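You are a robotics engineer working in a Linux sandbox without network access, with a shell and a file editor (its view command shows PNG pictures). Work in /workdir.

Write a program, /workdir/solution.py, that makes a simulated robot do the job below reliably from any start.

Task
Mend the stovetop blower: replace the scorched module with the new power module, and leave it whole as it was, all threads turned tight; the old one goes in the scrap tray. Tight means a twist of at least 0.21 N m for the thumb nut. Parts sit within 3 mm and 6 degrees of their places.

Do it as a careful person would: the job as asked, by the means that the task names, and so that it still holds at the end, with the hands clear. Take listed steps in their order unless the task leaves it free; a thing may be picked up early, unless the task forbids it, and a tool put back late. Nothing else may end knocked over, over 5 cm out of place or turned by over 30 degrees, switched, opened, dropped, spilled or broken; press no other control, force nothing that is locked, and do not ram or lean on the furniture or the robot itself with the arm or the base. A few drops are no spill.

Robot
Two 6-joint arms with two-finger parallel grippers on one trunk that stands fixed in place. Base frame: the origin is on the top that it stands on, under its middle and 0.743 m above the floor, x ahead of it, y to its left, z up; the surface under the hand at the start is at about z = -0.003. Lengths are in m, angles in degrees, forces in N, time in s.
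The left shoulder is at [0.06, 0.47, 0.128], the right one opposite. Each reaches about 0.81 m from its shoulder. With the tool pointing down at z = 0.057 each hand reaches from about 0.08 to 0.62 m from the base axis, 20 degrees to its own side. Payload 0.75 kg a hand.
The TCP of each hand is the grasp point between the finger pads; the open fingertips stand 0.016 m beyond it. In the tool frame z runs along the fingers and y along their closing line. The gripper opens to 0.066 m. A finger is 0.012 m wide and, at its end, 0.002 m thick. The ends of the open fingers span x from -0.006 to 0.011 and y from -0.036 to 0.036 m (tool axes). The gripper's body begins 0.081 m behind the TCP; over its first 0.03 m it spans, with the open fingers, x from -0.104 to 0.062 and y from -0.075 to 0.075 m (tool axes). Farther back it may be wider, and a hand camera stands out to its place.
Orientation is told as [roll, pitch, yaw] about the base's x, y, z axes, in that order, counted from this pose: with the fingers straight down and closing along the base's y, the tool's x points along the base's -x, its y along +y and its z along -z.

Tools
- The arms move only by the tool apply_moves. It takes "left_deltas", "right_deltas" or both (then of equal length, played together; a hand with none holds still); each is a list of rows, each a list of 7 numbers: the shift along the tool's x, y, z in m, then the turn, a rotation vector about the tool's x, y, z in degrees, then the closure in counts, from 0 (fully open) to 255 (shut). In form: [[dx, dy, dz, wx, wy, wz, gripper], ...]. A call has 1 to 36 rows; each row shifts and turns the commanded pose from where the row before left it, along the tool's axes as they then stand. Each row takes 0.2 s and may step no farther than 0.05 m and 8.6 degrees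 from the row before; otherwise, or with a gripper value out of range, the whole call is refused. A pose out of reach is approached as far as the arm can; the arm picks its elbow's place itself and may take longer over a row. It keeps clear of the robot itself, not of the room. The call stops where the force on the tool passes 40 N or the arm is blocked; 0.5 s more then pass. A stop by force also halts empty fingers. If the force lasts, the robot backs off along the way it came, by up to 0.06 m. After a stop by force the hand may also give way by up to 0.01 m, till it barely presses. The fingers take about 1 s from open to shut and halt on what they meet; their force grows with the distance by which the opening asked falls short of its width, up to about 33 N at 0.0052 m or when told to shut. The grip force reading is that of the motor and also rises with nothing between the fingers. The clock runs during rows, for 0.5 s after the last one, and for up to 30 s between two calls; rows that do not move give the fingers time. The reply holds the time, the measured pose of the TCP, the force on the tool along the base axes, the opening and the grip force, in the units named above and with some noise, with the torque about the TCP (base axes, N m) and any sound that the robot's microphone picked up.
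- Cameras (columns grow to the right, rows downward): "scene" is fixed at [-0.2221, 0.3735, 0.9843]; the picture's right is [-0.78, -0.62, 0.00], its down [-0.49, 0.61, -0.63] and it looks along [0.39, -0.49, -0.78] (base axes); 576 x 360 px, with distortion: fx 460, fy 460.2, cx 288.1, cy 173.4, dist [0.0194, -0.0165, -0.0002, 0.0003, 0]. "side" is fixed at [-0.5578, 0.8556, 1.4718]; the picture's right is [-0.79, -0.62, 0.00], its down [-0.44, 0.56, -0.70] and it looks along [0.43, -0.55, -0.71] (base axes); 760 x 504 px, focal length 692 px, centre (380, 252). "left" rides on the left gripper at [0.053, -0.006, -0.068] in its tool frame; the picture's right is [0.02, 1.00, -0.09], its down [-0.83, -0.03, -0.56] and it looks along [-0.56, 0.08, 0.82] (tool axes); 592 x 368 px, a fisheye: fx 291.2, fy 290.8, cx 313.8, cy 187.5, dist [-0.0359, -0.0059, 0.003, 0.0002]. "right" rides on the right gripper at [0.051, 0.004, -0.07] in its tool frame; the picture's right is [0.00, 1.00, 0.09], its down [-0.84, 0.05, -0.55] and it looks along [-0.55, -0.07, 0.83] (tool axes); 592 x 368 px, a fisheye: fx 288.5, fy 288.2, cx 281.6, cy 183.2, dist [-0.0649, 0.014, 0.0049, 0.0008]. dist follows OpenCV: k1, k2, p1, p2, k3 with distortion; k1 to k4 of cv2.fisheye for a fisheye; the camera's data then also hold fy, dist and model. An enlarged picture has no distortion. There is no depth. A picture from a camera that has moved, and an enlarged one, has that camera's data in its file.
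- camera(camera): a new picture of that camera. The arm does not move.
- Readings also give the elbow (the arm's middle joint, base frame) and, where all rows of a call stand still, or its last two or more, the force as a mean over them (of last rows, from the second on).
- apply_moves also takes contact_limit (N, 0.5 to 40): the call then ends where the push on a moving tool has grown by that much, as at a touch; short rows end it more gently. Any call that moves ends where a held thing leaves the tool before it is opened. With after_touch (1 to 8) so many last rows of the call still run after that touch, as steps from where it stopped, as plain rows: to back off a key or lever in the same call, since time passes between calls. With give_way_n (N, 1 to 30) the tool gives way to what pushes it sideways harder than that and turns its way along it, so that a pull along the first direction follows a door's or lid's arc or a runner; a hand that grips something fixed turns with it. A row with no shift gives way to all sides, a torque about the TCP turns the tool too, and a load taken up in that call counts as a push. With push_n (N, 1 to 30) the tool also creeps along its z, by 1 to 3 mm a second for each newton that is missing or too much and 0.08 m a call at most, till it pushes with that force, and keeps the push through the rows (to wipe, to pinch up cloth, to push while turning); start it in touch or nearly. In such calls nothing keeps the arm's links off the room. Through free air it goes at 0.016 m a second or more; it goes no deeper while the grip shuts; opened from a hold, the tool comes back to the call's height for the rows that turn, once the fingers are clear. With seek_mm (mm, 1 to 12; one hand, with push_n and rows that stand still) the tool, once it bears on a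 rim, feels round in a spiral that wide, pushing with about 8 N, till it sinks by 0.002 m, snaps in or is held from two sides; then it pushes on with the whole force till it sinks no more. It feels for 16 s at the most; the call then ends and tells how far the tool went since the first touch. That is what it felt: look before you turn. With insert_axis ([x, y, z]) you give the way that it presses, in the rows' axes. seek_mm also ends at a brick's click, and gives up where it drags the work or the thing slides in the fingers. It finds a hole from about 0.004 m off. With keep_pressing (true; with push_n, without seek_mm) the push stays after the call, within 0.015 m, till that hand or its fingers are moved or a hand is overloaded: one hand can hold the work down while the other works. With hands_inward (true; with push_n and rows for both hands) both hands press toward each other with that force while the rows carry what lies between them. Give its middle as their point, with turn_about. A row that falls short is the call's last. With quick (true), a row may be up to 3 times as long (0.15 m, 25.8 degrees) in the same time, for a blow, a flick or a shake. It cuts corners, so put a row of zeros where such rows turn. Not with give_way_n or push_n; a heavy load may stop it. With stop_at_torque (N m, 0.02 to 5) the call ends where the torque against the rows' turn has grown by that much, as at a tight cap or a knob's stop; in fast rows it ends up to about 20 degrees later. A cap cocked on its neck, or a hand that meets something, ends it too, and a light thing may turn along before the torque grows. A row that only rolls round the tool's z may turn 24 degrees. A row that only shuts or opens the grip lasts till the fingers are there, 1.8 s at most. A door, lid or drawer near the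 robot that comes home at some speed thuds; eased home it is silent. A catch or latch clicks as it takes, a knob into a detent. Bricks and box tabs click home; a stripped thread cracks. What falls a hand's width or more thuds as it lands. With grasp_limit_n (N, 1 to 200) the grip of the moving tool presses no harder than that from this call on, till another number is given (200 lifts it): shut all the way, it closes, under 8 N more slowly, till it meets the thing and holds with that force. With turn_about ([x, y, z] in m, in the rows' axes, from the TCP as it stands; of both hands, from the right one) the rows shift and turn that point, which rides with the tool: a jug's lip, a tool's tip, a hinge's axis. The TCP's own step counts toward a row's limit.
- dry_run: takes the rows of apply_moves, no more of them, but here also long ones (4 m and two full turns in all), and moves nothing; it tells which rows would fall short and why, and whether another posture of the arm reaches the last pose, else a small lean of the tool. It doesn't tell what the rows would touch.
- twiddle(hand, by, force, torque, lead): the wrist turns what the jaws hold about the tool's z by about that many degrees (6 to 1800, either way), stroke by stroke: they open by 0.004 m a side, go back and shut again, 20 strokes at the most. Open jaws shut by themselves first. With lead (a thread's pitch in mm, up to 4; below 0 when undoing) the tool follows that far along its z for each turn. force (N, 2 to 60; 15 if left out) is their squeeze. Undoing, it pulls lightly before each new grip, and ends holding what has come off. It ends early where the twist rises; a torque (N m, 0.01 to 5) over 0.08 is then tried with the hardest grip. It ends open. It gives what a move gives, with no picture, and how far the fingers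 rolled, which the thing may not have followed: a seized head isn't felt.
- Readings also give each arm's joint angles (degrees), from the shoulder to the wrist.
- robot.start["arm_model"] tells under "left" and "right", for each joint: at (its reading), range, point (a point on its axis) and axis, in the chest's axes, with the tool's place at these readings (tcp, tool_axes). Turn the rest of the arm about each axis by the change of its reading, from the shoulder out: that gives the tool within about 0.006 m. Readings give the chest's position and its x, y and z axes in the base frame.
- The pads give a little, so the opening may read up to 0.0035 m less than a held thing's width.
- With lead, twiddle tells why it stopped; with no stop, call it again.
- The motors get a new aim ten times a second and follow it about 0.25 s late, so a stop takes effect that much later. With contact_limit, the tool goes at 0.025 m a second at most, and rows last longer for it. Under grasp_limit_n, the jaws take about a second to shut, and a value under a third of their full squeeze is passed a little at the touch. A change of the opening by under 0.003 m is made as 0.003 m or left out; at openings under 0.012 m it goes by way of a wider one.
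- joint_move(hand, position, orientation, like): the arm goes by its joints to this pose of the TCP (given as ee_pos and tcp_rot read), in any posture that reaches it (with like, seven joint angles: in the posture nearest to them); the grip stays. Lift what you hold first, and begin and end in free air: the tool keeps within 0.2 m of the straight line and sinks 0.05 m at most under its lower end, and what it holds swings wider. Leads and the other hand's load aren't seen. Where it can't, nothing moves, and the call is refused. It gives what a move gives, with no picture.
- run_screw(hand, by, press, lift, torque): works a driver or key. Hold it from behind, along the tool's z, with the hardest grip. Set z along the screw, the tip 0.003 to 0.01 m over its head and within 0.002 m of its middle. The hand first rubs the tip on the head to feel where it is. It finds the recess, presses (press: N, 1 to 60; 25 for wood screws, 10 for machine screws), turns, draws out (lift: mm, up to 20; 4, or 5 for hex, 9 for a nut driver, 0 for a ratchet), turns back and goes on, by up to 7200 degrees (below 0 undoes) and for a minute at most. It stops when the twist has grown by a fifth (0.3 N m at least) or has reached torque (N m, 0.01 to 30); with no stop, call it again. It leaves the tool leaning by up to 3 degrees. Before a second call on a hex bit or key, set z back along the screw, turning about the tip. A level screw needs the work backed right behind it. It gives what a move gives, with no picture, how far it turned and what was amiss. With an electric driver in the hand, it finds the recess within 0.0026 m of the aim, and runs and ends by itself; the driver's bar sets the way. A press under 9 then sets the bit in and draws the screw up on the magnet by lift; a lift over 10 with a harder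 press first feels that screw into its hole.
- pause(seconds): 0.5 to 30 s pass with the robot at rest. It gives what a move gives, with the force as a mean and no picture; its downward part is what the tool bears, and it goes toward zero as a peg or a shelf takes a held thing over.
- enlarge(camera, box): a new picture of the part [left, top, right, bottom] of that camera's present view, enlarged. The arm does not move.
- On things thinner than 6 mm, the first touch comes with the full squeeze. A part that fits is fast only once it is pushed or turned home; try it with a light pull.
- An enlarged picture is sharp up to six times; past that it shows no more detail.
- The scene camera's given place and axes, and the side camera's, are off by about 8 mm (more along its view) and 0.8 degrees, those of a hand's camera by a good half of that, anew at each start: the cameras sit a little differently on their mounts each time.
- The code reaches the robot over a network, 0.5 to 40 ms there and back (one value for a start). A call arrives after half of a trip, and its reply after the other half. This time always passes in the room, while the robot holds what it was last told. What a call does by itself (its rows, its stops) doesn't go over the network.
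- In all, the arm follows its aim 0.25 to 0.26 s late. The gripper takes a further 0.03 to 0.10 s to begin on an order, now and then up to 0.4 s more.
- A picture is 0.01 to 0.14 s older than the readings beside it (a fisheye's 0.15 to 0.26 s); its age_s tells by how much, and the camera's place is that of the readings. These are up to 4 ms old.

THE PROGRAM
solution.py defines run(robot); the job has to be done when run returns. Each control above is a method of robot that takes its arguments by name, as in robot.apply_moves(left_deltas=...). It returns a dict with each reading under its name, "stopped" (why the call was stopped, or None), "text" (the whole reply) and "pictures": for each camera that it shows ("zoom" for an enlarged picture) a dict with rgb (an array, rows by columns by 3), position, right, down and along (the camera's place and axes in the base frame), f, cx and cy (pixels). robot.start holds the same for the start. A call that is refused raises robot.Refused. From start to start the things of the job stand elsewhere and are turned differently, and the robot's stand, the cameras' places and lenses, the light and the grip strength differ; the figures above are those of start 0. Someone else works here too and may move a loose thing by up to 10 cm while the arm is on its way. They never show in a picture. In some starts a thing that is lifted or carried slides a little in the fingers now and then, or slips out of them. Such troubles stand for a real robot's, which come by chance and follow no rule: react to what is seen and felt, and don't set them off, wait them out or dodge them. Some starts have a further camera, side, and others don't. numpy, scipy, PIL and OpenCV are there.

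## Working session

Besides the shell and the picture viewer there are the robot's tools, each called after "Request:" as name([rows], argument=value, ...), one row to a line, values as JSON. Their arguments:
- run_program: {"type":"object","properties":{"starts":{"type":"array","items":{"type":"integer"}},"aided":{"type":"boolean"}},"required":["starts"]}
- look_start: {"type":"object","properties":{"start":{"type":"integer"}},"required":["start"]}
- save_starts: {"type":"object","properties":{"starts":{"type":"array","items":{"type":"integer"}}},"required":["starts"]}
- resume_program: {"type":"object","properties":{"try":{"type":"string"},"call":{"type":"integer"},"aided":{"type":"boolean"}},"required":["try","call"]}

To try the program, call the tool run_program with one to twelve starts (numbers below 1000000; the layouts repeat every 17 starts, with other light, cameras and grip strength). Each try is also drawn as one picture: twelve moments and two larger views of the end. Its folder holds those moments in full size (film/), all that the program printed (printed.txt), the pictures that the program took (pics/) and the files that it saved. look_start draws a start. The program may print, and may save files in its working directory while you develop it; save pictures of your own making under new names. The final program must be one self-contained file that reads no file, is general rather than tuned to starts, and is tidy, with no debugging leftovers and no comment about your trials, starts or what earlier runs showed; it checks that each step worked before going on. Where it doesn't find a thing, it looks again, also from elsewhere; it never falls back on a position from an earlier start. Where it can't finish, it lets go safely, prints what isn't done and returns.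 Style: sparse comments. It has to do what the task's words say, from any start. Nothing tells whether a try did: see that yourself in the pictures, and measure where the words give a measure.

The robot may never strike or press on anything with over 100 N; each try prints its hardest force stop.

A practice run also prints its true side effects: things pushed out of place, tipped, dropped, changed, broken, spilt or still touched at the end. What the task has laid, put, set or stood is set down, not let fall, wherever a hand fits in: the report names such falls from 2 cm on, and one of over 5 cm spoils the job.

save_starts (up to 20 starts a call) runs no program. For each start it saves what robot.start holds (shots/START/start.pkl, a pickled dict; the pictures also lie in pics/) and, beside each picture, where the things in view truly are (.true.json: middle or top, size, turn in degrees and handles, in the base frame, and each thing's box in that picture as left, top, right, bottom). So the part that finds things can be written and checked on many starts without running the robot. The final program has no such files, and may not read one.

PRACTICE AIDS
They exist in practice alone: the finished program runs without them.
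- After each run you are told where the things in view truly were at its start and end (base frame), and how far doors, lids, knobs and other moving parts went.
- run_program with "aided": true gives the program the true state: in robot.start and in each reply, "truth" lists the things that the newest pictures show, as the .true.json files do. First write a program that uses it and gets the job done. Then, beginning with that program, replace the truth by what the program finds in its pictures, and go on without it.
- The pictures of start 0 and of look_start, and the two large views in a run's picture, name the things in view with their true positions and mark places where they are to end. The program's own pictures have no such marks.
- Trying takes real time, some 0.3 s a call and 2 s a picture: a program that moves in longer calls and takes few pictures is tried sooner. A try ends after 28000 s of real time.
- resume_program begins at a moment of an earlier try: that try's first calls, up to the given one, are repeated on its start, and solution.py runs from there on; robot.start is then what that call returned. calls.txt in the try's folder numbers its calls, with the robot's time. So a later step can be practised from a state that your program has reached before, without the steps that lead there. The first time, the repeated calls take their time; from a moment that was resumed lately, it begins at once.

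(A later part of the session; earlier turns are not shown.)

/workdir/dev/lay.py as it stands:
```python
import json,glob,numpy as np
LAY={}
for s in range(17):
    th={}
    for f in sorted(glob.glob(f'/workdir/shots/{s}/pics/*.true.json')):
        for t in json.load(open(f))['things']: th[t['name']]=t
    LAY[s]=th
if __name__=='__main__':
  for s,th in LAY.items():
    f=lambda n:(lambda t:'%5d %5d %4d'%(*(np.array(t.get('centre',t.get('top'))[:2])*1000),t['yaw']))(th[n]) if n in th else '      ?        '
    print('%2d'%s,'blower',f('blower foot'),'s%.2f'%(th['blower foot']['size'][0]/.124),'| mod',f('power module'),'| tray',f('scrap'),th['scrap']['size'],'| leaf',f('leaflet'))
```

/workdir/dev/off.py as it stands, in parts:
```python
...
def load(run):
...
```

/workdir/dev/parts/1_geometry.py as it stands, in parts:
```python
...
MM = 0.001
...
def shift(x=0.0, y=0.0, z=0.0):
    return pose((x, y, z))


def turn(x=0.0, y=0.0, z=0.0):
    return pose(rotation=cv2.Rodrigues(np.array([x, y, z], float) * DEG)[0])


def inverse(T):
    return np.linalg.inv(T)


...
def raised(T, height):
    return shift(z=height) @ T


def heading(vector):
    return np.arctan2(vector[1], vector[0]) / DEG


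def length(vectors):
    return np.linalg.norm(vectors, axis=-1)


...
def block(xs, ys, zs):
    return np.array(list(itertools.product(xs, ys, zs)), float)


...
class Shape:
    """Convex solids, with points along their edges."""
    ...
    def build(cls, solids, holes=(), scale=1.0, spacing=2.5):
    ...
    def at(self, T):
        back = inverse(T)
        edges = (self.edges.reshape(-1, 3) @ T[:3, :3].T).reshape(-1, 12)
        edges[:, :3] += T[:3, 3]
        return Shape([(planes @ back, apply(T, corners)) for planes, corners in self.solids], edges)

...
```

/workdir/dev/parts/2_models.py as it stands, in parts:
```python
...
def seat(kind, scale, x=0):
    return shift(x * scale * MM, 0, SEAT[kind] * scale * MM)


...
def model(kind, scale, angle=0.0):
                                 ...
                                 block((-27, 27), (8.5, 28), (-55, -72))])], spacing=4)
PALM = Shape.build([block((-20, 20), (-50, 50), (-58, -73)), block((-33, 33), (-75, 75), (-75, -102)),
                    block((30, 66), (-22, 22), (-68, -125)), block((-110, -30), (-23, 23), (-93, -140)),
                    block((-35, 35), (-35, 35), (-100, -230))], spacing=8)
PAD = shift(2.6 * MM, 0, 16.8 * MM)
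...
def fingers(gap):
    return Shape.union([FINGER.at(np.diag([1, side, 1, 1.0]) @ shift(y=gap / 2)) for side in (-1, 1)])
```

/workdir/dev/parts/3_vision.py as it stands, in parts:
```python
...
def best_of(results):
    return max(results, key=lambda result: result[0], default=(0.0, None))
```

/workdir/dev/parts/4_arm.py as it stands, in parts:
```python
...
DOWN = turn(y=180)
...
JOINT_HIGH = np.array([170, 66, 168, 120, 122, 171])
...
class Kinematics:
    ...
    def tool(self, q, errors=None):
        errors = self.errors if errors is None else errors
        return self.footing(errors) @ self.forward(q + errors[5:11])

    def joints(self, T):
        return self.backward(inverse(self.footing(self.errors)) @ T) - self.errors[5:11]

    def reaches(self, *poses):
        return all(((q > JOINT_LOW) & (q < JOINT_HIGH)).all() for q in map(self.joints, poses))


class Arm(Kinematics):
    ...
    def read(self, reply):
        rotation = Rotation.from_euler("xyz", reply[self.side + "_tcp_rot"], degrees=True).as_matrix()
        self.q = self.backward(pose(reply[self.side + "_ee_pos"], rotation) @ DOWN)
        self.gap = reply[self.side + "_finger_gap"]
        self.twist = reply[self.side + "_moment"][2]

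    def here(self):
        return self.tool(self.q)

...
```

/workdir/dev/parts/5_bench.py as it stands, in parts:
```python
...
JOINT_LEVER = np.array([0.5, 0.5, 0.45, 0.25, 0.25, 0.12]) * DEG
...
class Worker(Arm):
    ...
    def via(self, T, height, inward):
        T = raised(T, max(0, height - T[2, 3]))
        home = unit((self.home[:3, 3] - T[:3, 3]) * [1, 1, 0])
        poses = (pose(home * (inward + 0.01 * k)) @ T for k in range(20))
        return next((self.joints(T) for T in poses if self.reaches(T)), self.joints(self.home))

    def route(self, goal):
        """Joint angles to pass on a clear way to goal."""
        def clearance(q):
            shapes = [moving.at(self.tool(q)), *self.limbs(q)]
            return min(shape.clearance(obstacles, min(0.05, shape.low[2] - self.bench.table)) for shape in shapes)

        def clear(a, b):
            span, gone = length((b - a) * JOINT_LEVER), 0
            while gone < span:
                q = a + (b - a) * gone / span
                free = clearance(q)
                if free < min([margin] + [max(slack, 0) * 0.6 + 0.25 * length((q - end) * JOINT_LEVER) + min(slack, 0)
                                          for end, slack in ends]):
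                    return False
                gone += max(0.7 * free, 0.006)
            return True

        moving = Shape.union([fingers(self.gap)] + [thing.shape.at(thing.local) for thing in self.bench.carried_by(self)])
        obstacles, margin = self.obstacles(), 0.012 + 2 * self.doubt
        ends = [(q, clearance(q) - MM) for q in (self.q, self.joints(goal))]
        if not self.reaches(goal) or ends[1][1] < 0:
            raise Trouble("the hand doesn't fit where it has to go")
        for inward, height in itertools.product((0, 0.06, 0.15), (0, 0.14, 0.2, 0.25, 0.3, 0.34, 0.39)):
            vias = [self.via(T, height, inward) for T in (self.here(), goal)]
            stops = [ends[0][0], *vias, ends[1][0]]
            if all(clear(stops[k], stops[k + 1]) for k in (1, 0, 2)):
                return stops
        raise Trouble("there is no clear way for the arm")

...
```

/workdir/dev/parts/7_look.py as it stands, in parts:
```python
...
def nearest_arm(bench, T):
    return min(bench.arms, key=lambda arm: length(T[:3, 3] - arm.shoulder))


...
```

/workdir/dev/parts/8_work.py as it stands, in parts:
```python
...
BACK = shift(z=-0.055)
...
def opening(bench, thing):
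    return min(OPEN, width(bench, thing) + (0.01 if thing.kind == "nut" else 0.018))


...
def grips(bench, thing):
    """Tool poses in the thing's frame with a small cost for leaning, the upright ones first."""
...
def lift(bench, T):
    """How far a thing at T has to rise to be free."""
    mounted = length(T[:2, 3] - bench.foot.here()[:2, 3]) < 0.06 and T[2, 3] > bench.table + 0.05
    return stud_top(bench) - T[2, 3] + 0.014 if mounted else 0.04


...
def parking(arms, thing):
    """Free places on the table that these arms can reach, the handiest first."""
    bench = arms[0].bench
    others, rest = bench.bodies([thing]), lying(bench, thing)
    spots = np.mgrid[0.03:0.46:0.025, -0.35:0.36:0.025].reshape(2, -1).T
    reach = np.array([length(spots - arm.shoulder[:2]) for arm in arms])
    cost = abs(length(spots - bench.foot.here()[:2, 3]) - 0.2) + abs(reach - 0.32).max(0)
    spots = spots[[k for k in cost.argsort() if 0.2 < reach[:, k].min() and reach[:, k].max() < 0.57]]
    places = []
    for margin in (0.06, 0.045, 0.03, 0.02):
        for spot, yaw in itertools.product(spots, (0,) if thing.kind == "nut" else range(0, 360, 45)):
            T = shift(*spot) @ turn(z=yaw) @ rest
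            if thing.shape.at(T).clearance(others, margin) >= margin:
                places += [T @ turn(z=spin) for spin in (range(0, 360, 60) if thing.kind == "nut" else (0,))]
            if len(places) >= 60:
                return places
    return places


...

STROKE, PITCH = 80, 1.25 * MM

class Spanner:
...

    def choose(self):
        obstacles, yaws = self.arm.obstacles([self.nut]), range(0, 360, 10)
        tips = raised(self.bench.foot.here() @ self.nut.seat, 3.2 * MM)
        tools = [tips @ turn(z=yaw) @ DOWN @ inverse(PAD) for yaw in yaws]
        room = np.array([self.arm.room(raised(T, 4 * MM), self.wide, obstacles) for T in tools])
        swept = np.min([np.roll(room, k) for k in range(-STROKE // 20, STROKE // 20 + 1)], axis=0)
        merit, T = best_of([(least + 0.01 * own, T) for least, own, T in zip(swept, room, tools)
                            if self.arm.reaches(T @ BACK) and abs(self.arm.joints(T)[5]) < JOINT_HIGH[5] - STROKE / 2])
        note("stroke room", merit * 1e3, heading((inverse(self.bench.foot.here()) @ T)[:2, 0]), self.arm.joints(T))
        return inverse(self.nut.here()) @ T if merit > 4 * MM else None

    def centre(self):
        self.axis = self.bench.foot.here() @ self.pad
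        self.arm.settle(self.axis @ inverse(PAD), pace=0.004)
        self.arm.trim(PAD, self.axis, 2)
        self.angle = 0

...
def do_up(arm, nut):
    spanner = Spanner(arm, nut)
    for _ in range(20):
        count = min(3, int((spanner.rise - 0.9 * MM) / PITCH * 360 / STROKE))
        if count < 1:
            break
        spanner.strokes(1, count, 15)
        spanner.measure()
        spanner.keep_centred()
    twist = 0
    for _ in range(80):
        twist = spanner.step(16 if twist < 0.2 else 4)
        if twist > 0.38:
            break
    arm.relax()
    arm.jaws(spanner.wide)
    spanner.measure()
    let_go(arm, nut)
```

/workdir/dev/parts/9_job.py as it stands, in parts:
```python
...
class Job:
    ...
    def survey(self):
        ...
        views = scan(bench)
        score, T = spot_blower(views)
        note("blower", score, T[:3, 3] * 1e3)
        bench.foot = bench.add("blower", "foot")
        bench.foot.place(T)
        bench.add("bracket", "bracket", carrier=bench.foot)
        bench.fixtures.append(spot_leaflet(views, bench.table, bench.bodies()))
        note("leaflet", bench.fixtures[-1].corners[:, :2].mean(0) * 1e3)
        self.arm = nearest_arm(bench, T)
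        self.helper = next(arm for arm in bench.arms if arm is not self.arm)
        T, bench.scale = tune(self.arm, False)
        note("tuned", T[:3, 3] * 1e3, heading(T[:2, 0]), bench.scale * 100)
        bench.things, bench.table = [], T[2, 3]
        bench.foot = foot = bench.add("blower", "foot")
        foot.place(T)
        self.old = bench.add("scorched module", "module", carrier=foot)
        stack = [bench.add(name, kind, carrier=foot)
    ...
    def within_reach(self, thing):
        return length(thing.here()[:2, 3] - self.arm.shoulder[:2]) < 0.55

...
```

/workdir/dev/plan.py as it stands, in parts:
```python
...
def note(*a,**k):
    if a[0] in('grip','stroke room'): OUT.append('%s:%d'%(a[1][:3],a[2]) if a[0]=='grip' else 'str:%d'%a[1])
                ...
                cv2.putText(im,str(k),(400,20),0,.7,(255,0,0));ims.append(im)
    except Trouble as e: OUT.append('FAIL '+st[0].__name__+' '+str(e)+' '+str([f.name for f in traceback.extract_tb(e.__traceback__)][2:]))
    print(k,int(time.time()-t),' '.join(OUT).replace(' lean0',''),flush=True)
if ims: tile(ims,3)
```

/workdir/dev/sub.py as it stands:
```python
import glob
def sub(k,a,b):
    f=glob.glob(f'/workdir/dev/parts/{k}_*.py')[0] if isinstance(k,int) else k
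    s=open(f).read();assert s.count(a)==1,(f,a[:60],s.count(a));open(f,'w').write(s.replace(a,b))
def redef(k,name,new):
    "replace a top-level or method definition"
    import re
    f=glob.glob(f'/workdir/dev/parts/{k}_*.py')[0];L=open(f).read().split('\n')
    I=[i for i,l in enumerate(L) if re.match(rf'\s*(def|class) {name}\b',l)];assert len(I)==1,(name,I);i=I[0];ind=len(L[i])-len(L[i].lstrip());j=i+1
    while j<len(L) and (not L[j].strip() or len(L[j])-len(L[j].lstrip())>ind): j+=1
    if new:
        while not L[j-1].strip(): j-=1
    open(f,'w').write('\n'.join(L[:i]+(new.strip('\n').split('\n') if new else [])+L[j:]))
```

```bash
cd /workdir/dev && sed -i "1s/.*/exec(open('off.py').read())/" plan.py && export OMP_NUM_THREADS=1 OPENBLAS_NUM_THREADS=1; (python3 plan.py 0 1 2 3 4 5 6 7 > /tmp/a.txt 2>&1 &) ; python3 plan.py 8 9 10 11 12 13 14 15 16; cat /tmp/a.txt
```

```text
8 1 left10 right10 pow:14 FAIL fetch there is no clear way for the arm ['set_down', 'bring', 'travel', 'route']
9 2 right10 str:4 fir:10 str:7 sec:10 mot:15 FAIL park there is no clear way for the arm ['set_down', 'bring', 'travel', 'route']
10 1 left10 right9 pow:15 str:3 FAIL undo the hand can't get at the first nut ['__init__', 'approach']
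11 3 right10 str:4 fir:10 str:10 sec:9 mot:14 FAIL park there is no clear way for the arm ['set_down', 'bring', 'travel', 'route']
12 2 right10 str:4 fir:10 str:10 sec:9 mot:15 FAIL park there is no clear way for the arm ['set_down', 'bring', 'travel', 'route']
13 1 left10 right9 str:4 fir:10 FAIL park there is no clear way for the arm ['set_down', 'bring', 'travel', 'route']
14 5 left9 right9 str:4 fir:10 str:8 sec:9 mot:15 FAIL park there is no clear way for the arm ['set_down', 'bring', 'travel', 'route']
15 6 right10 left10 pow:12 str:4 fir:10 str:10 sec:9 mot:14 hea:15 FAIL park there is no clear way for the arm ['set_down', 'bring', 'pick', 'pick', 'approach', 'travel', 'route']
16 13 left10 right10 str:4 fir:10 str:8 sec:9 mot:15 hea:15 cop:12 sco:10 sco:12 pow:10 cop:12 hea:15 mot:15 FAIL mount there is no clear way for the arm ['bring', 'pick', 'pick', 'approach', 'travel', 'route']
0 5 left10 right10 str:4 fir:10 str:8 sec:10 mot:15 FAIL park there is no clear way for the arm ['set_down', 'bring', 'travel', 'route']
1 3 right10 left10 pow:15 str:4 fir:10 str:7 sec:10 mot:15 FAIL park there is no clear way for the arm ['set_down', 'bring', 'travel', 'route']
2 1 right10 left10 pow:10 lean16 str:2 FAIL undo the hand can't get at the first nut ['__init__', 'approach']
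3 0 left10 right10 str:3 FAIL undo the hand can't get at the first nut ['__init__', 'approach']
4 2 right10 str:4 fir:10 str:7 sec:10 mot:15 FAIL park there is no clear way for the arm ['set_down', 'bring', 'travel', 'route']
5 1 left9 right10 pow:15 str:4 fir:10 str:0 FAIL undo the hand can't get at the second nut ['__init__', 'approach']
Traceback (most recent call last):
  File "/workdir/dev/plan.py", line 36, in <module>
    st=job.steps.pop(0);st[0](*st[1:])
                        ~~~~~^^^^^^^^^
  File "/workdir/dev/plan.py", line 18, in undo
    def undo(a,n): Spanner(a,n);let_go(a,n)
                   ~~~~~~~^^^^^
  File "/workdir/dev/parts/8_work.py", line 224, in __init__
    grip, view = approach(arm, nut, self.choose)
                 ~~~~~~~~^^^^^^^^^^^^^^^^^^^^^^^
  File "/workdir/dev/parts/8_work.py", line 105, in approach
    grip, expected = choose(), thing.here()
                     ~~~~~~^^
  File "/workdir/dev/parts/8_work.py", line 238, in choose
    note("stroke room", merit * 1e3, heading((inverse(self.bench.foot.here()) @ T)[:2, 0]), self.arm.joints(T))
                                              ~~~~~~~~~~~~~~~~~~~~~~~~~~~~~~~~^~~
ValueError: matmul: Input operand 1 does not have enough dimensions (has 0, gufunc core with signature (n?,k),(k,m?)->(n?,m?) requires 1)
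```

```bash
cd /workdir/dev && cat > t.py <<'E'
exec(open('off.py').read())
for s in(.93,1.08):
  br=model('bracket',s).at(seat('bracket',s))
  for x in(-50,50):
    R=[]
    for yaw in range(0,360,10):
        T=raised(seat('nut',s,x),3.2*MM)@turn(z=yaw)@DOWN@inverse(PAD)
        R.append((fingers(.025*s+.01).at(raised(T,4*MM)).clearance([br],.02),PALM.at(T).clearance([br],.03)))
    print(s,x);print(*('%3d'%(k) for k in range(36)));[print(*('%3d'%round(v*1e3) for v in r)) for r in np.array(R).T]
E
python3 t.py
cat >> plan.py <<'E'
E
python3 - <<'E'
from sub import *
sub('plan.py',"""    except Trouble as e: ""","""    except Trouble as e:
        tb=e.__traceback__
        while tb.tb_next: tb=tb.tb_next
        F=tb.tb_frame.f_locals
        if 'ends' in F:
            a=F['self']
            for q,c in F['ends']:
                print('  ',a.side,q.round(),(a.tool(q)[:3,3]*1e3).round(),round(c*1e3),[round(1e3*F['clearance'](q+(a.via(a.tool(q),.3,0)-q)*k/10)) for k in range(11)],a.via(a.tool(q),.3,0).round())
        """)
E
python3 plan.py 8 9 11 13 15 0 1
```

```text
0.93 -50
  0   1   2   3   4   5   6   7   8   9  10  11  12  13  14  15  16  17  18  19  20  21  22  23  24  25  26  27  28  29  30  31  32  33  34  35
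  0   0  -1  -1   1   3   4   2   3   7   7   6   7   4   2   0  -1  -1   0   0  -1  -1   0   2   4   1   0   4   7   6   6   3   0  -1  -2  -1
 11   5   1   1   2   1   0   1   5  12   9   6   5   5   5   5   5   5   9   9   3   0   2   2   1  -1   2   7  12  12  15  17  16  16  14  13
0.93 50
  0   1   2   3   4   5   6   7   8   9  10  11  12  13  14  15  16  17  18  19  20  21  22  23  24  25  26  27  28  29  30  31  32  33  34  35
  7   7   6   6   7   7   7   6   7   5  -1  -2   0   1   0  -2  -4   1   5   6   5   5   6   7   6   6   5   1  -4  -2   0   1   0  -2  -1   4
  9   5   5   5   5   5   5   6  10  11   5  -1  -1   0  -1  -3   1   6  10  13  14  15  16  15  13  12  11   7   1  -1  -1   0  -1   0   5  10
1.08 -50
  0   1   2   3   4   5   6   7   8   9  10  11  12  13  14  15  16  17  18  19  20  21  22  23  24  25  26  27  28  29  30  31  32  33  34  35
  0   0  -1   0   1   3   7   5   7   7   7   7   7   4   2   1  -1  -1   0   0  -1  -1   0   2   5   4   5   7   7   7   6   4   1  -1  -2  -1
  6   3  -1  -1  -1  -1  -1  -1  -1   5   9   2  -4  -1   0  -1  -2   3  10   5   1   0  -1  -1  -1  -1  -1   1   9  17  17  17  17  17  14  10
1.08 50
  0   1   2   3   4   5   6   7   8   9  10  11  12  13  14  15  16  17  18  19  20  21  22  23  24  25  26  27  28  29  30  31  32  33  34  35
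  7   7   7   7   7   7   7   7   7   7   2   1   4   5   4   2  -1   3   7   7   7   7   7   7   7   7   7   4  -2   1   4   5   4   2   1   6
 10   5   0  -4   0  -5  -2   4  10   5  -1  -1  -1  -1  -1  -1  -1   3   6  11  14  16  16  14  13  11   6   1  -1  -1  -1  -1  -1  -1   2   5
   right [ 93.   3. 122.  -0.  55. 158.] [  41. -149.   52.] 20 [21, 17, 16, 32, 34, 37, 50, 50, 50, 50, 50] [ 93.  -6.  83.   0. 103. 158.]
   right [72. 45. 55. -0. 81. 27.] [232.  52.  52.] 13 [14, 21, 23, 34, 50, 50, 50, 50, 50, 50, 50] [ 68.  30.  32.  -0. 118.  23.]
8 1 left10 right10 pow:14 FAIL fetch there is no clear way for the arm ['set_down', 'bring', 'travel', 'route']
   right [81. 21. 64. -0. 95. 91.] [131. -12. 211.] 5 [6, 7, 9, 15, 24, 33, 42, 50, 50, 50, 50] [ 81.  29.  34.  -0. 117.  91.]
   right [ 54.  -1. 134. -66.  38. -75.] [ 357. -250.   78.] 39 [40, 50, 50, 50, 50, 50, 50, 50, 50, 50, 50] [  54.  -16.  104.  -37.   68. -119.]
9 2 right10 str:4 fir:10 str:7 sec:10 mot:15 FAIL park there is no clear way for the arm ['set_down', 'bring', 'travel', 'route']
   right [ 76.  -3. 101.  -0.  82. -86.] [ 145. -138.  189.] 5 [6, 7, 12, 23, 34, 45, 48, 50, 50, 50, 50] [ 76.  -2.  78.  -0. 103. -86.]
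   right [   0.   42.   75.   40.  108. -138.] [ 449. -344.   72.] 39 [40, 50, 50, 50, 50, 50, 50, 50, 50, 50, 50] [ 20. -24.  87.  -0. 116.  20.]
11 3 right10 str:4 fir:10 str:10 sec:9 mot:14 FAIL park there is no clear way for the arm ['set_down', 'bring', 'travel', 'route']
   left [-67.  -0.  97.  -0.  83. 118.] [198. 141. 191.] 13 [14, 17, 22, 28, 37, 40, 42, 42, 42, 44, 50] [-67.   1.  75.  -0. 104. 118.]
   left [ -95.    3.  122.    0.   55. -155.] [ 31. 152.  54.] 15 [16, 13, 10, 22, 25, 25, 38, 50, 50, 50, 50] [ -95.   -6.   83.    0.  103. -155.]
13 1 left10 right9 str:4 fir:10 FAIL park there is no clear way for the arm ['set_down', 'bring', 'travel', 'route']
   right [  -1.   36.   89.   38.  103. -144.] [ 408. -353.   66.] 23 [24, 13, 15, 32, 50, 50, 50, 50, 50, 50, 50] [ 20. -24.  87.  -0. 116.  20.]
   right [ 77.  23.  71.  -0.  86. 143.] [164. -12. 162.] 21 [22, 36, 40, 47, 50, 50, 50, 50, 50, 50, 50] [ 77.  32.  29.   0. 119. 143.]
15 6 right10 left10 pow:12 str:4 fir:10 str:10 sec:9 mot:14 hea:15 FAIL park there is no clear way for the arm ['set_down', 'bring', 'pick', 'pick', 'approach', 'travel', 'route']
   left [ -80.   10.   80.   -0.   90. -160.] [128.  63. 211.] 5 [6, 8, 10, 14, 23, 32, 41, 50, 50, 50, 50] [ -80.   13.   59.   -0.  108. -160.]
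   left [-58.  18. 107.  -9.  98. -11.] [171. 234.  79.] 26 [27, 42, 50, 50, 50, 50, 50, 50, 50, 50, 50] [-20. -24.  87.   0. 116. -20.]
0 5 left10 right10 str:4 fir:10 str:8 sec:10 mot:15 FAIL park there is no clear way for the arm ['set_down', 'bring', 'travel', 'route']
   right [62. 11. 79. -0. 90. 63.] [ 252. -101.  212.] 5 [6, 6, 7, 13, 22, 31, 39, 48, 50, 50, 50] [ 62.  14.  57.   0. 109.  63.]
   right [ 19.  22. 102.  53.  54.  77.] [ 455. -198.   75.] 39 [40, 50, 50, 50, 50, 50, 50, 50, 50, 50, 50] [ 19.  12.  71.  41.  82. 108.]
1 3 right10 left10 pow:15 str:4 fir:10 str:7 sec:10 mot:15 FAIL park there is no clear way for the arm ['set_down', 'bring', 'travel', 'route']
```

```bash
cd /workdir/dev && python3 - <<'E'
from sub import *
sub(2,'''PALM = Shape.build([block((-20, 20), (-50, 50), (-58, -73)), block((-33, 33), (-75, 75), (-75, -102)),
                    block((30, 66), (-22, 22), (-68, -125)), block((-110, -30), (-23, 23), (-93, -140)),
''','''PALM = Shape.build([block((-20, 20), (-30, 30), (-58, -78)), block((-22, 22), (-75, 75), (-78, -102)),
                    block((40, 64), (-17, 17), (-68, -125)), block((-108, 40), (-23, 23), (-90, -140)),
''')
sub(5,'''                if free < min([margin] + [max(slack, 0) * 0.6 + 0.25 * length((q - end) * JOINT_LEVER) + min(slack, 0)
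                                          for end, slack in ends]):
''','''                if free < min(margin, *(min(slack, 0.6 * slack) + 0.08 * length((q - end) * JOINT_LEVER) for end, slack in ends)):
''')
sub(5,"def clear(a, b):","def clear(a, b, margin):")
sub(5,"obstacles, margin = self.obstacles(), 0.012 + 2 * self.doubt","obstacles, margins = self.obstacles(), np.array([0.012, 0.002]) + 2 * self.doubt")
sub(5,"for inward, height in itertools.product((0,","for margin, inward, height in itertools.product(margins, (0,")
sub(5,"stops[k + 1]) for","stops[k + 1], margin) for")
sub(8,"STROKE, PITCH = 80, 1.25 * MM","PITCH = 1.25 * MM")
sub(8,'(0.01 if thing.kind == "nut"','(0.009 if thing.kind == "nut"')
redef(8,'choose','''
    def choose(self):
        """The grip in the middle of the longest free stroke."""
        arm, obstacles = self.arm, self.arm.obstacles([self.nut])
        tips = raised(self.bench.foot.here() @ self.nut.seat, 6 * MM)
        tools = [tips @ turn(z=yaw) @ DOWN @ inverse(PAD) for yaw in range(0, 360, 5)]
        room = np.array([arm.room(T, self.wide, obstacles) for T in tools])
        for self.half in range(40, 10, -5):
            swept = np.array([np.roll(room, k) for k in range(-self.half // 5, self.half // 5 + 1)]).T
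            merit, T = best_of([(rooms.min() + 0.02 * rooms.mean(), T) for rooms, T in zip(swept, tools)
                                if arm.reaches(T @ BACK) and abs(arm.joints(T)[5]) < JOINT_HIGH[5] - self.half])
            if merit > 7.5 * MM:
                note("stroke room", self.half * 2, heading((inverse(self.bench.foot.here()) @ T)[:2, 0]), arm.joints(T))
                return inverse(self.nut.here()) @ T
        return None
''')
s=open('parts/8_work.py').read().replace('STROKE / 2','self.half').replace('360 / STROKE','180 / spanner.half');open('parts/8_work.py','w').write(s)
sub(8,"np.mgrid[0.03:0.46","np.mgrid[0.05:0.46")
sub(9,"return length(thing.here()[:2, 3] - self.arm.shoulder[:2]) < 0.55","return length(thing.here()[:2, 3] - self.arm.shoulder[:2]) < 0.56")
sub(9,"self.arm = nearest_arm(bench, T)","self.arm = nearest_arm(bench, shift(y=-0.02) @ T)")
E
export OMP_NUM_THREADS=1 OPENBLAS_NUM_THREADS=1; (python3 plan.py 0 1 2 3 4 5 6 7 > /tmp/a.txt 2>&1 &) ; python3 plan.py 8 9 10 11 12 13 14 15 16; cat /tmp/a.txt
```

```text
   LIMIT [ 84.  48.  11.  -0. 120.  56.]
   LIMIT [ 84.  48.  11.  -0. 120.  56.]
8 8 right10 str:60 fir:11 str:80 sec:11 mot:15 hea:15 cop:12 sco:10 pow:10 cop:12 hea:15 mot:15 fir:11 str:60 sec:11 str:80
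   LIMIT [ 80.  47.  11.   0. 122.  80.]
   LIMIT [ 80.  47.  11.   0. 122.  80.]
9 10 right10 str:50 fir:11 str:80 sec:11 mot:15 hea:15 cop:12 sco:8 pow:8 cop:12 hea:15 mot:15 fir:11 str:50 sec:11 str:80
10 13 left10 right9 pow:15 str:40 fir:10 str:80 sec:10 mot:15 hea:15 cop:12 sco:0 FAIL scrap the hand can't get at the scorched module ['set_down', 'bring', 'pick', 'pick', 'approach']
11 12 right10 str:50 fir:10 str:80 sec:9 mot:15 hea:15 cop:12 sco:10 pow:10 cop:12 hea:15 mot:15 fir:10 str:50 sec:10 str:80
12 9 right10 str:50 fir:10 str:80 sec:10 mot:15 hea:15 cop:12 sco:10 pow:10 cop:12 hea:15 mot:15 fir:10 str:50 sec:10 str:80
   left [-67.   1.  96.   0.  83. -32.] [203. 139. 191.] 13 [14, 17, 22, 26, 29, 32, 35, 38, 40, 43, 48] [-67.   2.  74.  -0. 104. -32.]
   left [-92.   3. 122.  -0.  55.  58.] [ 48. 149.  54.] 14 [15, 3, 1, 20, 22, 25, 29, 36, 43, 50, 50] [-92.  -6.  83.  -0. 103.  58.]
13 2 left10 right9 str:50 fir:11 FAIL park there is no clear way for the arm ['set_down', 'bring', 'travel', 'route']
14 12 left9 right9 str:50 fir:10 str:80 sec:10 mot:15 hea:15 cop:0 FAIL park the hand can't get at the copper plate ['set_down', 'bring', 'pick', 'pick', 'approach']
15 12 right10 left10 pow:10 lean8 str:50 fir:10 str:80 sec:10 mot:15 hea:15 cop:12 sco:10 pow:9 cop:12 hea:15 mot:15 fir:10 str:50 sec:10 str:80
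16 1 right10 left10 pow:15 FAIL undo the hand can't get at the first nut ['__init__', 'approach']
   left [-80.  10.  87.  -0.  83. -70.] [132.  68. 175.] 20 [21, 33, 46, 50, 50, 50, 50, 50, 50, 50, 50] [-80.  13.  60.  -0. 108. -70.]
   left [-111.   20.  102.   16.   98.   20.] [  7. 182.  82.] 12 [13, -4, 20, 39, 50, 50, 50, 50, 50, 50, 50] [-20. -24.  87.   0. 116. -20.]
0 13 left10 right10 str:50 fir:11 str:80 sec:11 mot:15 hea:15 cop:12 sco:8 sco:13 pow:8 cop:12 hea:15 mot:15 FAIL mount there is no clear way for the arm ['bring', 'pick', 'pick', 'approach', 'travel', 'route']
1 11 right10 left10 pow:15 str:40 fir:11 str:80 sec:11 mot:15 hea:15 cop:12 sco:8 lean8 pow:8 lean8 cop:12 hea:15 mot:15 fir:11 str:40 sec:11 str:80
2 12 right10 str:40 fir:11 str:80 sec:11 mot:15 hea:14 cop:12 sco:8 lean8 pow:6 lean8 cop:12 hea:14 mot:15 fir:11 str:40 sec:11 str:80
3 14 left10 right10 str:40 fir:11 str:30 sec:11 mot:15 hea:14 cop:12 sco:8 lean8 sco:13 pow:8 lean8 cop:12 hea:14 mot:15 fir:11 str:40 sec:11 str:30
4 11 right10 str:50 fir:11 str:80 sec:11 mot:15 hea:15 cop:12 sco:8 pow:8 cop:12 hea:15 mot:15 fir:11 str:50 sec:11 str:80
5 6 left9 right10 pow:15 str:50 fir:11 str:40 sec:11 mot:0 FAIL park the hand can't get at the motor bracket ['set_down', 'bring', 'pick', 'pick', 'approach']
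6 1 left10 right10 str:40 fir:11 FAIL undo the hand can't get at the second nut ['__init__', 'approach']
7 5 left9 right10 str:40 fir:11 str:30 sec:11 mot:0 FAIL park the hand can't get at the motor bracket ['set_down', 'bring', 'pick', 'pick', 'approach']
```

```bash
cd /workdir/dev && python3 - <<'E'
import pickle
st=pickle.load(open('/workdir/shots/0/start.pkl','rb'));m=st['arm_model']['left']
print([j['range'] for j in (m['joints'] if 'joints' in m else m.values()) if isinstance(j,dict)] if not isinstance(m.get('joints'),dict) else [j['range'] for j in m['joints'].values()])
from sub import *
sub('plan.py',"""        if 'ends' in F:""","""        if 'choose' in F:
            a,th=F['arm'],F['thing']
            for c,g in list(grips(a.bench,th))[:12 if th.kind=='nut' else 6]: T=th.here()@g;print('  ',a.side,a.joints(T).round(),a.joints(raised(T,lift(a.bench,th.here()))).round(),a.joints(T@BACK).round(),round(1e3*a.room(T,opening(a.bench,th),a.obstacles([th]))))
        if 'ends' in F:""")
E
python3 plan.py 5 6 10 14 16 | cut -c1-150
```

```text
[]
   left [-63. -11. 113.   0.  78. -32.] [-63. -12. 107.   0.  85. -32.] [-63. -12. 103.   0.  89. -32.] 15
   left [-63. -11. 113.  -0.  78. 148.] [-63. -12. 108.  -0.  85. 148.] [-63. -13. 104.  -0.  89. 148.] 15
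   left [-60.  -6. 108.  -4.  85. -28.] [-60.  -7. 102.  -4.  92. -29.] [-59.  -6.  97.  -4.  95. -28.] 15
   left [-60.  -7. 109.  -4.  85. 151.] [-60.  -8. 103.  -4.  92. 151.] [-60.  -7.  98.  -4.  95. 151.] 15
   left [-58.  -1. 103.  -7.  92. -26.] [-58.  -2.  98.  -7.  98. -27.] [-56.   1.  92.  -7. 102. -26.] 15
   left [-58.  -2. 104.  -7.  92. 154.] [-58.  -3.  99.  -7.  98. 153.] [-57.  -0.  93.  -7. 102. 154.] 15
5 6 left9 right10 pow:15 str:50 fir:11 str:40 sec:11 mot:0 FAIL park the hand can't get at the motor bracket ['set_down', 'bring', 'pick', 'pick', 'ap
   left [-65.  42.  39.  -0.  98.  21.] [-65.  45.  29.  -0. 106.  21.] [-65.  51.  11.  -0. 117.  21.] 11
   left [-65.  42.  39.   0.  98.  -9.] [-65.  45.  29.   0. 106.  -9.] [-65.  51.  11.   0. 117.  -9.] 1
   left [-65.  42.  40.   0.  98. -39.] [-65.  45.  30.   0. 106. -39.] [-65.  51.  11.   0. 117. -39.] 3
   left [-65.  42.  41.   0.  98. -69.] [-65.  44.  31.   0. 105. -69.] [-65.  51.  11.   0. 117. -69.] 9
   left [-65.  41.  41.   0.  97. -99.] [-65.  43.  32.   0. 105. -99.] [-65.  51.  11.   0. 117. -99.] 6
   left [ -65.   41.   42.    0.   97. -129.] [ -65.   43.   33.    0.  104. -129.] [ -65.   51.   11.    0.  117. -129.] 4
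   left [ -65.   40.   43.    0.   97. -159.] [ -65.   42.   34.    0.  104. -159.] [ -65.   51.   11.    0.  118. -159.] 10
   left [-65.  40.  43.  -0.  97. 171.] [-65.  42.  34.  -0. 104. 171.] [-65.  51.  11.  -0. 118. 171.] 10
   left [-65.  41.  42.  -0.  97. 141.] [-65.  43.  33.  -0. 104. 141.] [-65.  51.  11.  -0. 117. 141.] 10
   left [-65.  41.  42.  -0.  97. 111.] [-65.  43.  32.  -0. 104. 111.] [-65.  51.  11.  -0. 117. 111.] 5
   left [-65.  42.  41.  -0.  98.  81.] [-65.  44.  31.  -0. 105.  81.] [-65.  51.  11.  -0. 117.  81.] 6
   left [-65.  42.  40.  -0.  98.  51.] [-65.  45.  30.  -0. 106.  51.] [-65.  51.  11.  -0. 117.  51.] 4
6 1 left10 right10 str:40 fir:11 FAIL undo the hand can't get at the second nut ['__init__', 'approach']
   left [-79.   9. 105.   0.  66. -47.] [-79.   5.  93.   0.  82. -47.] [-79.   6.  98.   0.  76. -47.] 11
   left [ -79.    9.  106.    0.   66. -137.] [ -79.    4.   94.    0.   82. -137.] [ -79.    5.   99.    0.   76. -137.] -6
   left [-80.   9. 106.  -0.  66. 132.] [-80.   4.  94.  -0.  82. 132.] [-80.   5.  99.  -0.  76. 132.] 11
   left [-79.   9. 105.  -0.  66.  43.] [-79.   5.  93.  -0.  82.  43.] [-79.   6.  98.  -0.  76.  43.] -6
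   left [-76.  13. 100.  -6.  73. -42.] [-76.   9.  89.  -6.  88. -43.] [-75.  11.  92.  -5.  83. -42.] 10
   left [ -76.    5.  111.   -7.   59. -130.] [ -76.    0.  100.   -6.   75. -132.] [ -75.    1.  105.   -6.   69. -131.] -6
10 14 left10 right9 pow:15 str:40 fir:10 str:80 sec:10 mot:15 hea:15 cop:12 sco:0 FAIL scrap the hand can't get at the scorched module ['set_down', 'b
   left [-86.  -5. 121.  -0.  64.  36.] [-86. -10. 111.  -0.  79.  36.] [-86.  -9. 114.  -0.  75.  36.] 12
   left [ -85.   -6.  122.    0.   64. -143.] [ -85.  -11.  112.    0.   79. -143.] [ -85.  -10.  115.    0.   75. -143.] 12
   left [-89.  -1. 116.   5.  71.  31.] [-89.  -5. 106.   4.  86.  32.] [-90.  -3. 108.   4.  82.  31.] 12
   left [ -82.  -10.  127.   -6.   57. -136.] [ -82.  -15.  116.   -5.   73. -138.] [ -80.  -15.  121.   -6.   69. -137.] 12
   left [-82.  -9. 126.  -6.  57.  43.] [-82. -14. 115.  -5.  73.  41.] [-81. -14. 120.  -6.  69.  43.] 12
   left [ -89.   -1.  117.    5.   71. -148.] [ -89.   -6.  107.    4.   86. -147.] [ -89.   -4.  109.    4.   82. -148.] 12
14 13 left9 right9 str:50 fir:10 str:80 sec:10 mot:15 hea:15 cop:0 FAIL park the hand can't get at the copper plate ['set_down', 'bring', 'pick', 'pic
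   right [  78.   42.   41.    0.   98. -174.] [  78.   44.   31.    0.  105. -174.] [  78.   51.   11.    0.  117. -174.] -1000
   right [ 78.  42.  41.  -0.  98. 156.] [ 78.  44.  31.  -0. 105. 156.] [ 78.  52.  11.  -0. 117. 156.] 4
   right [ 78.  42.  40.  -0.  98. 126.] [ 78.  45.  30.  -0. 105. 126.] [ 78.  52.  11.  -0. 117. 126.] 8
   right [77. 43. 39. -0. 98. 95.] [ 77.  45.  29.  -0. 106.  95.] [ 77.  52.  11.  -0. 117.  95.] 11
   right [77. 43. 38. -0. 99. 65.] [ 77.  46.  27.  -0. 107.  65.] [ 77.  52.  11.  -0. 117.  65.] 5
   right [78. 44. 37. -0. 99. 36.] [ 78.  47.  26.  -0. 107.  36.] [ 78.  52.  11.  -0. 117.  36.] 4
   right [78. 44. 37. -0. 99.  6.] [ 78.  47.  25.  -0. 108.   6.] [ 78.  52.  11.  -0. 117.   6.] 4
   right [ 78.  44.  37.   0.  99. -24.] [ 78.  47.  26.   0. 107. -24.] [ 78.  52.  11.   0. 117. -24.] 3
   right [ 78.  43.  38.   0.  99. -54.] [ 78.  46.  27.   0. 107. -54.] [ 78.  52.  11.   0. 117. -54.] 8
   right [ 78.  43.  39.   0.  99. -84.] [ 78.  46.  28.   0. 106. -84.] [ 78.  52.  11.   0. 117. -84.] 8
   right [  78.   42.   40.    0.   98. -114.] [  78.   45.   30.    0.  105. -114.] [  78.   52.   11.    0.  117. -114.] 10
   right [  78.   42.   40.    0.   98. -144.] [  78.   44.   31.    0.  105. -144.] [  78.   52.   11.    0.  117. -144.] 3
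16 1 right10 left10 pow:15 FAIL undo the hand can't get at the first nut ['__init__', 'approach']
```

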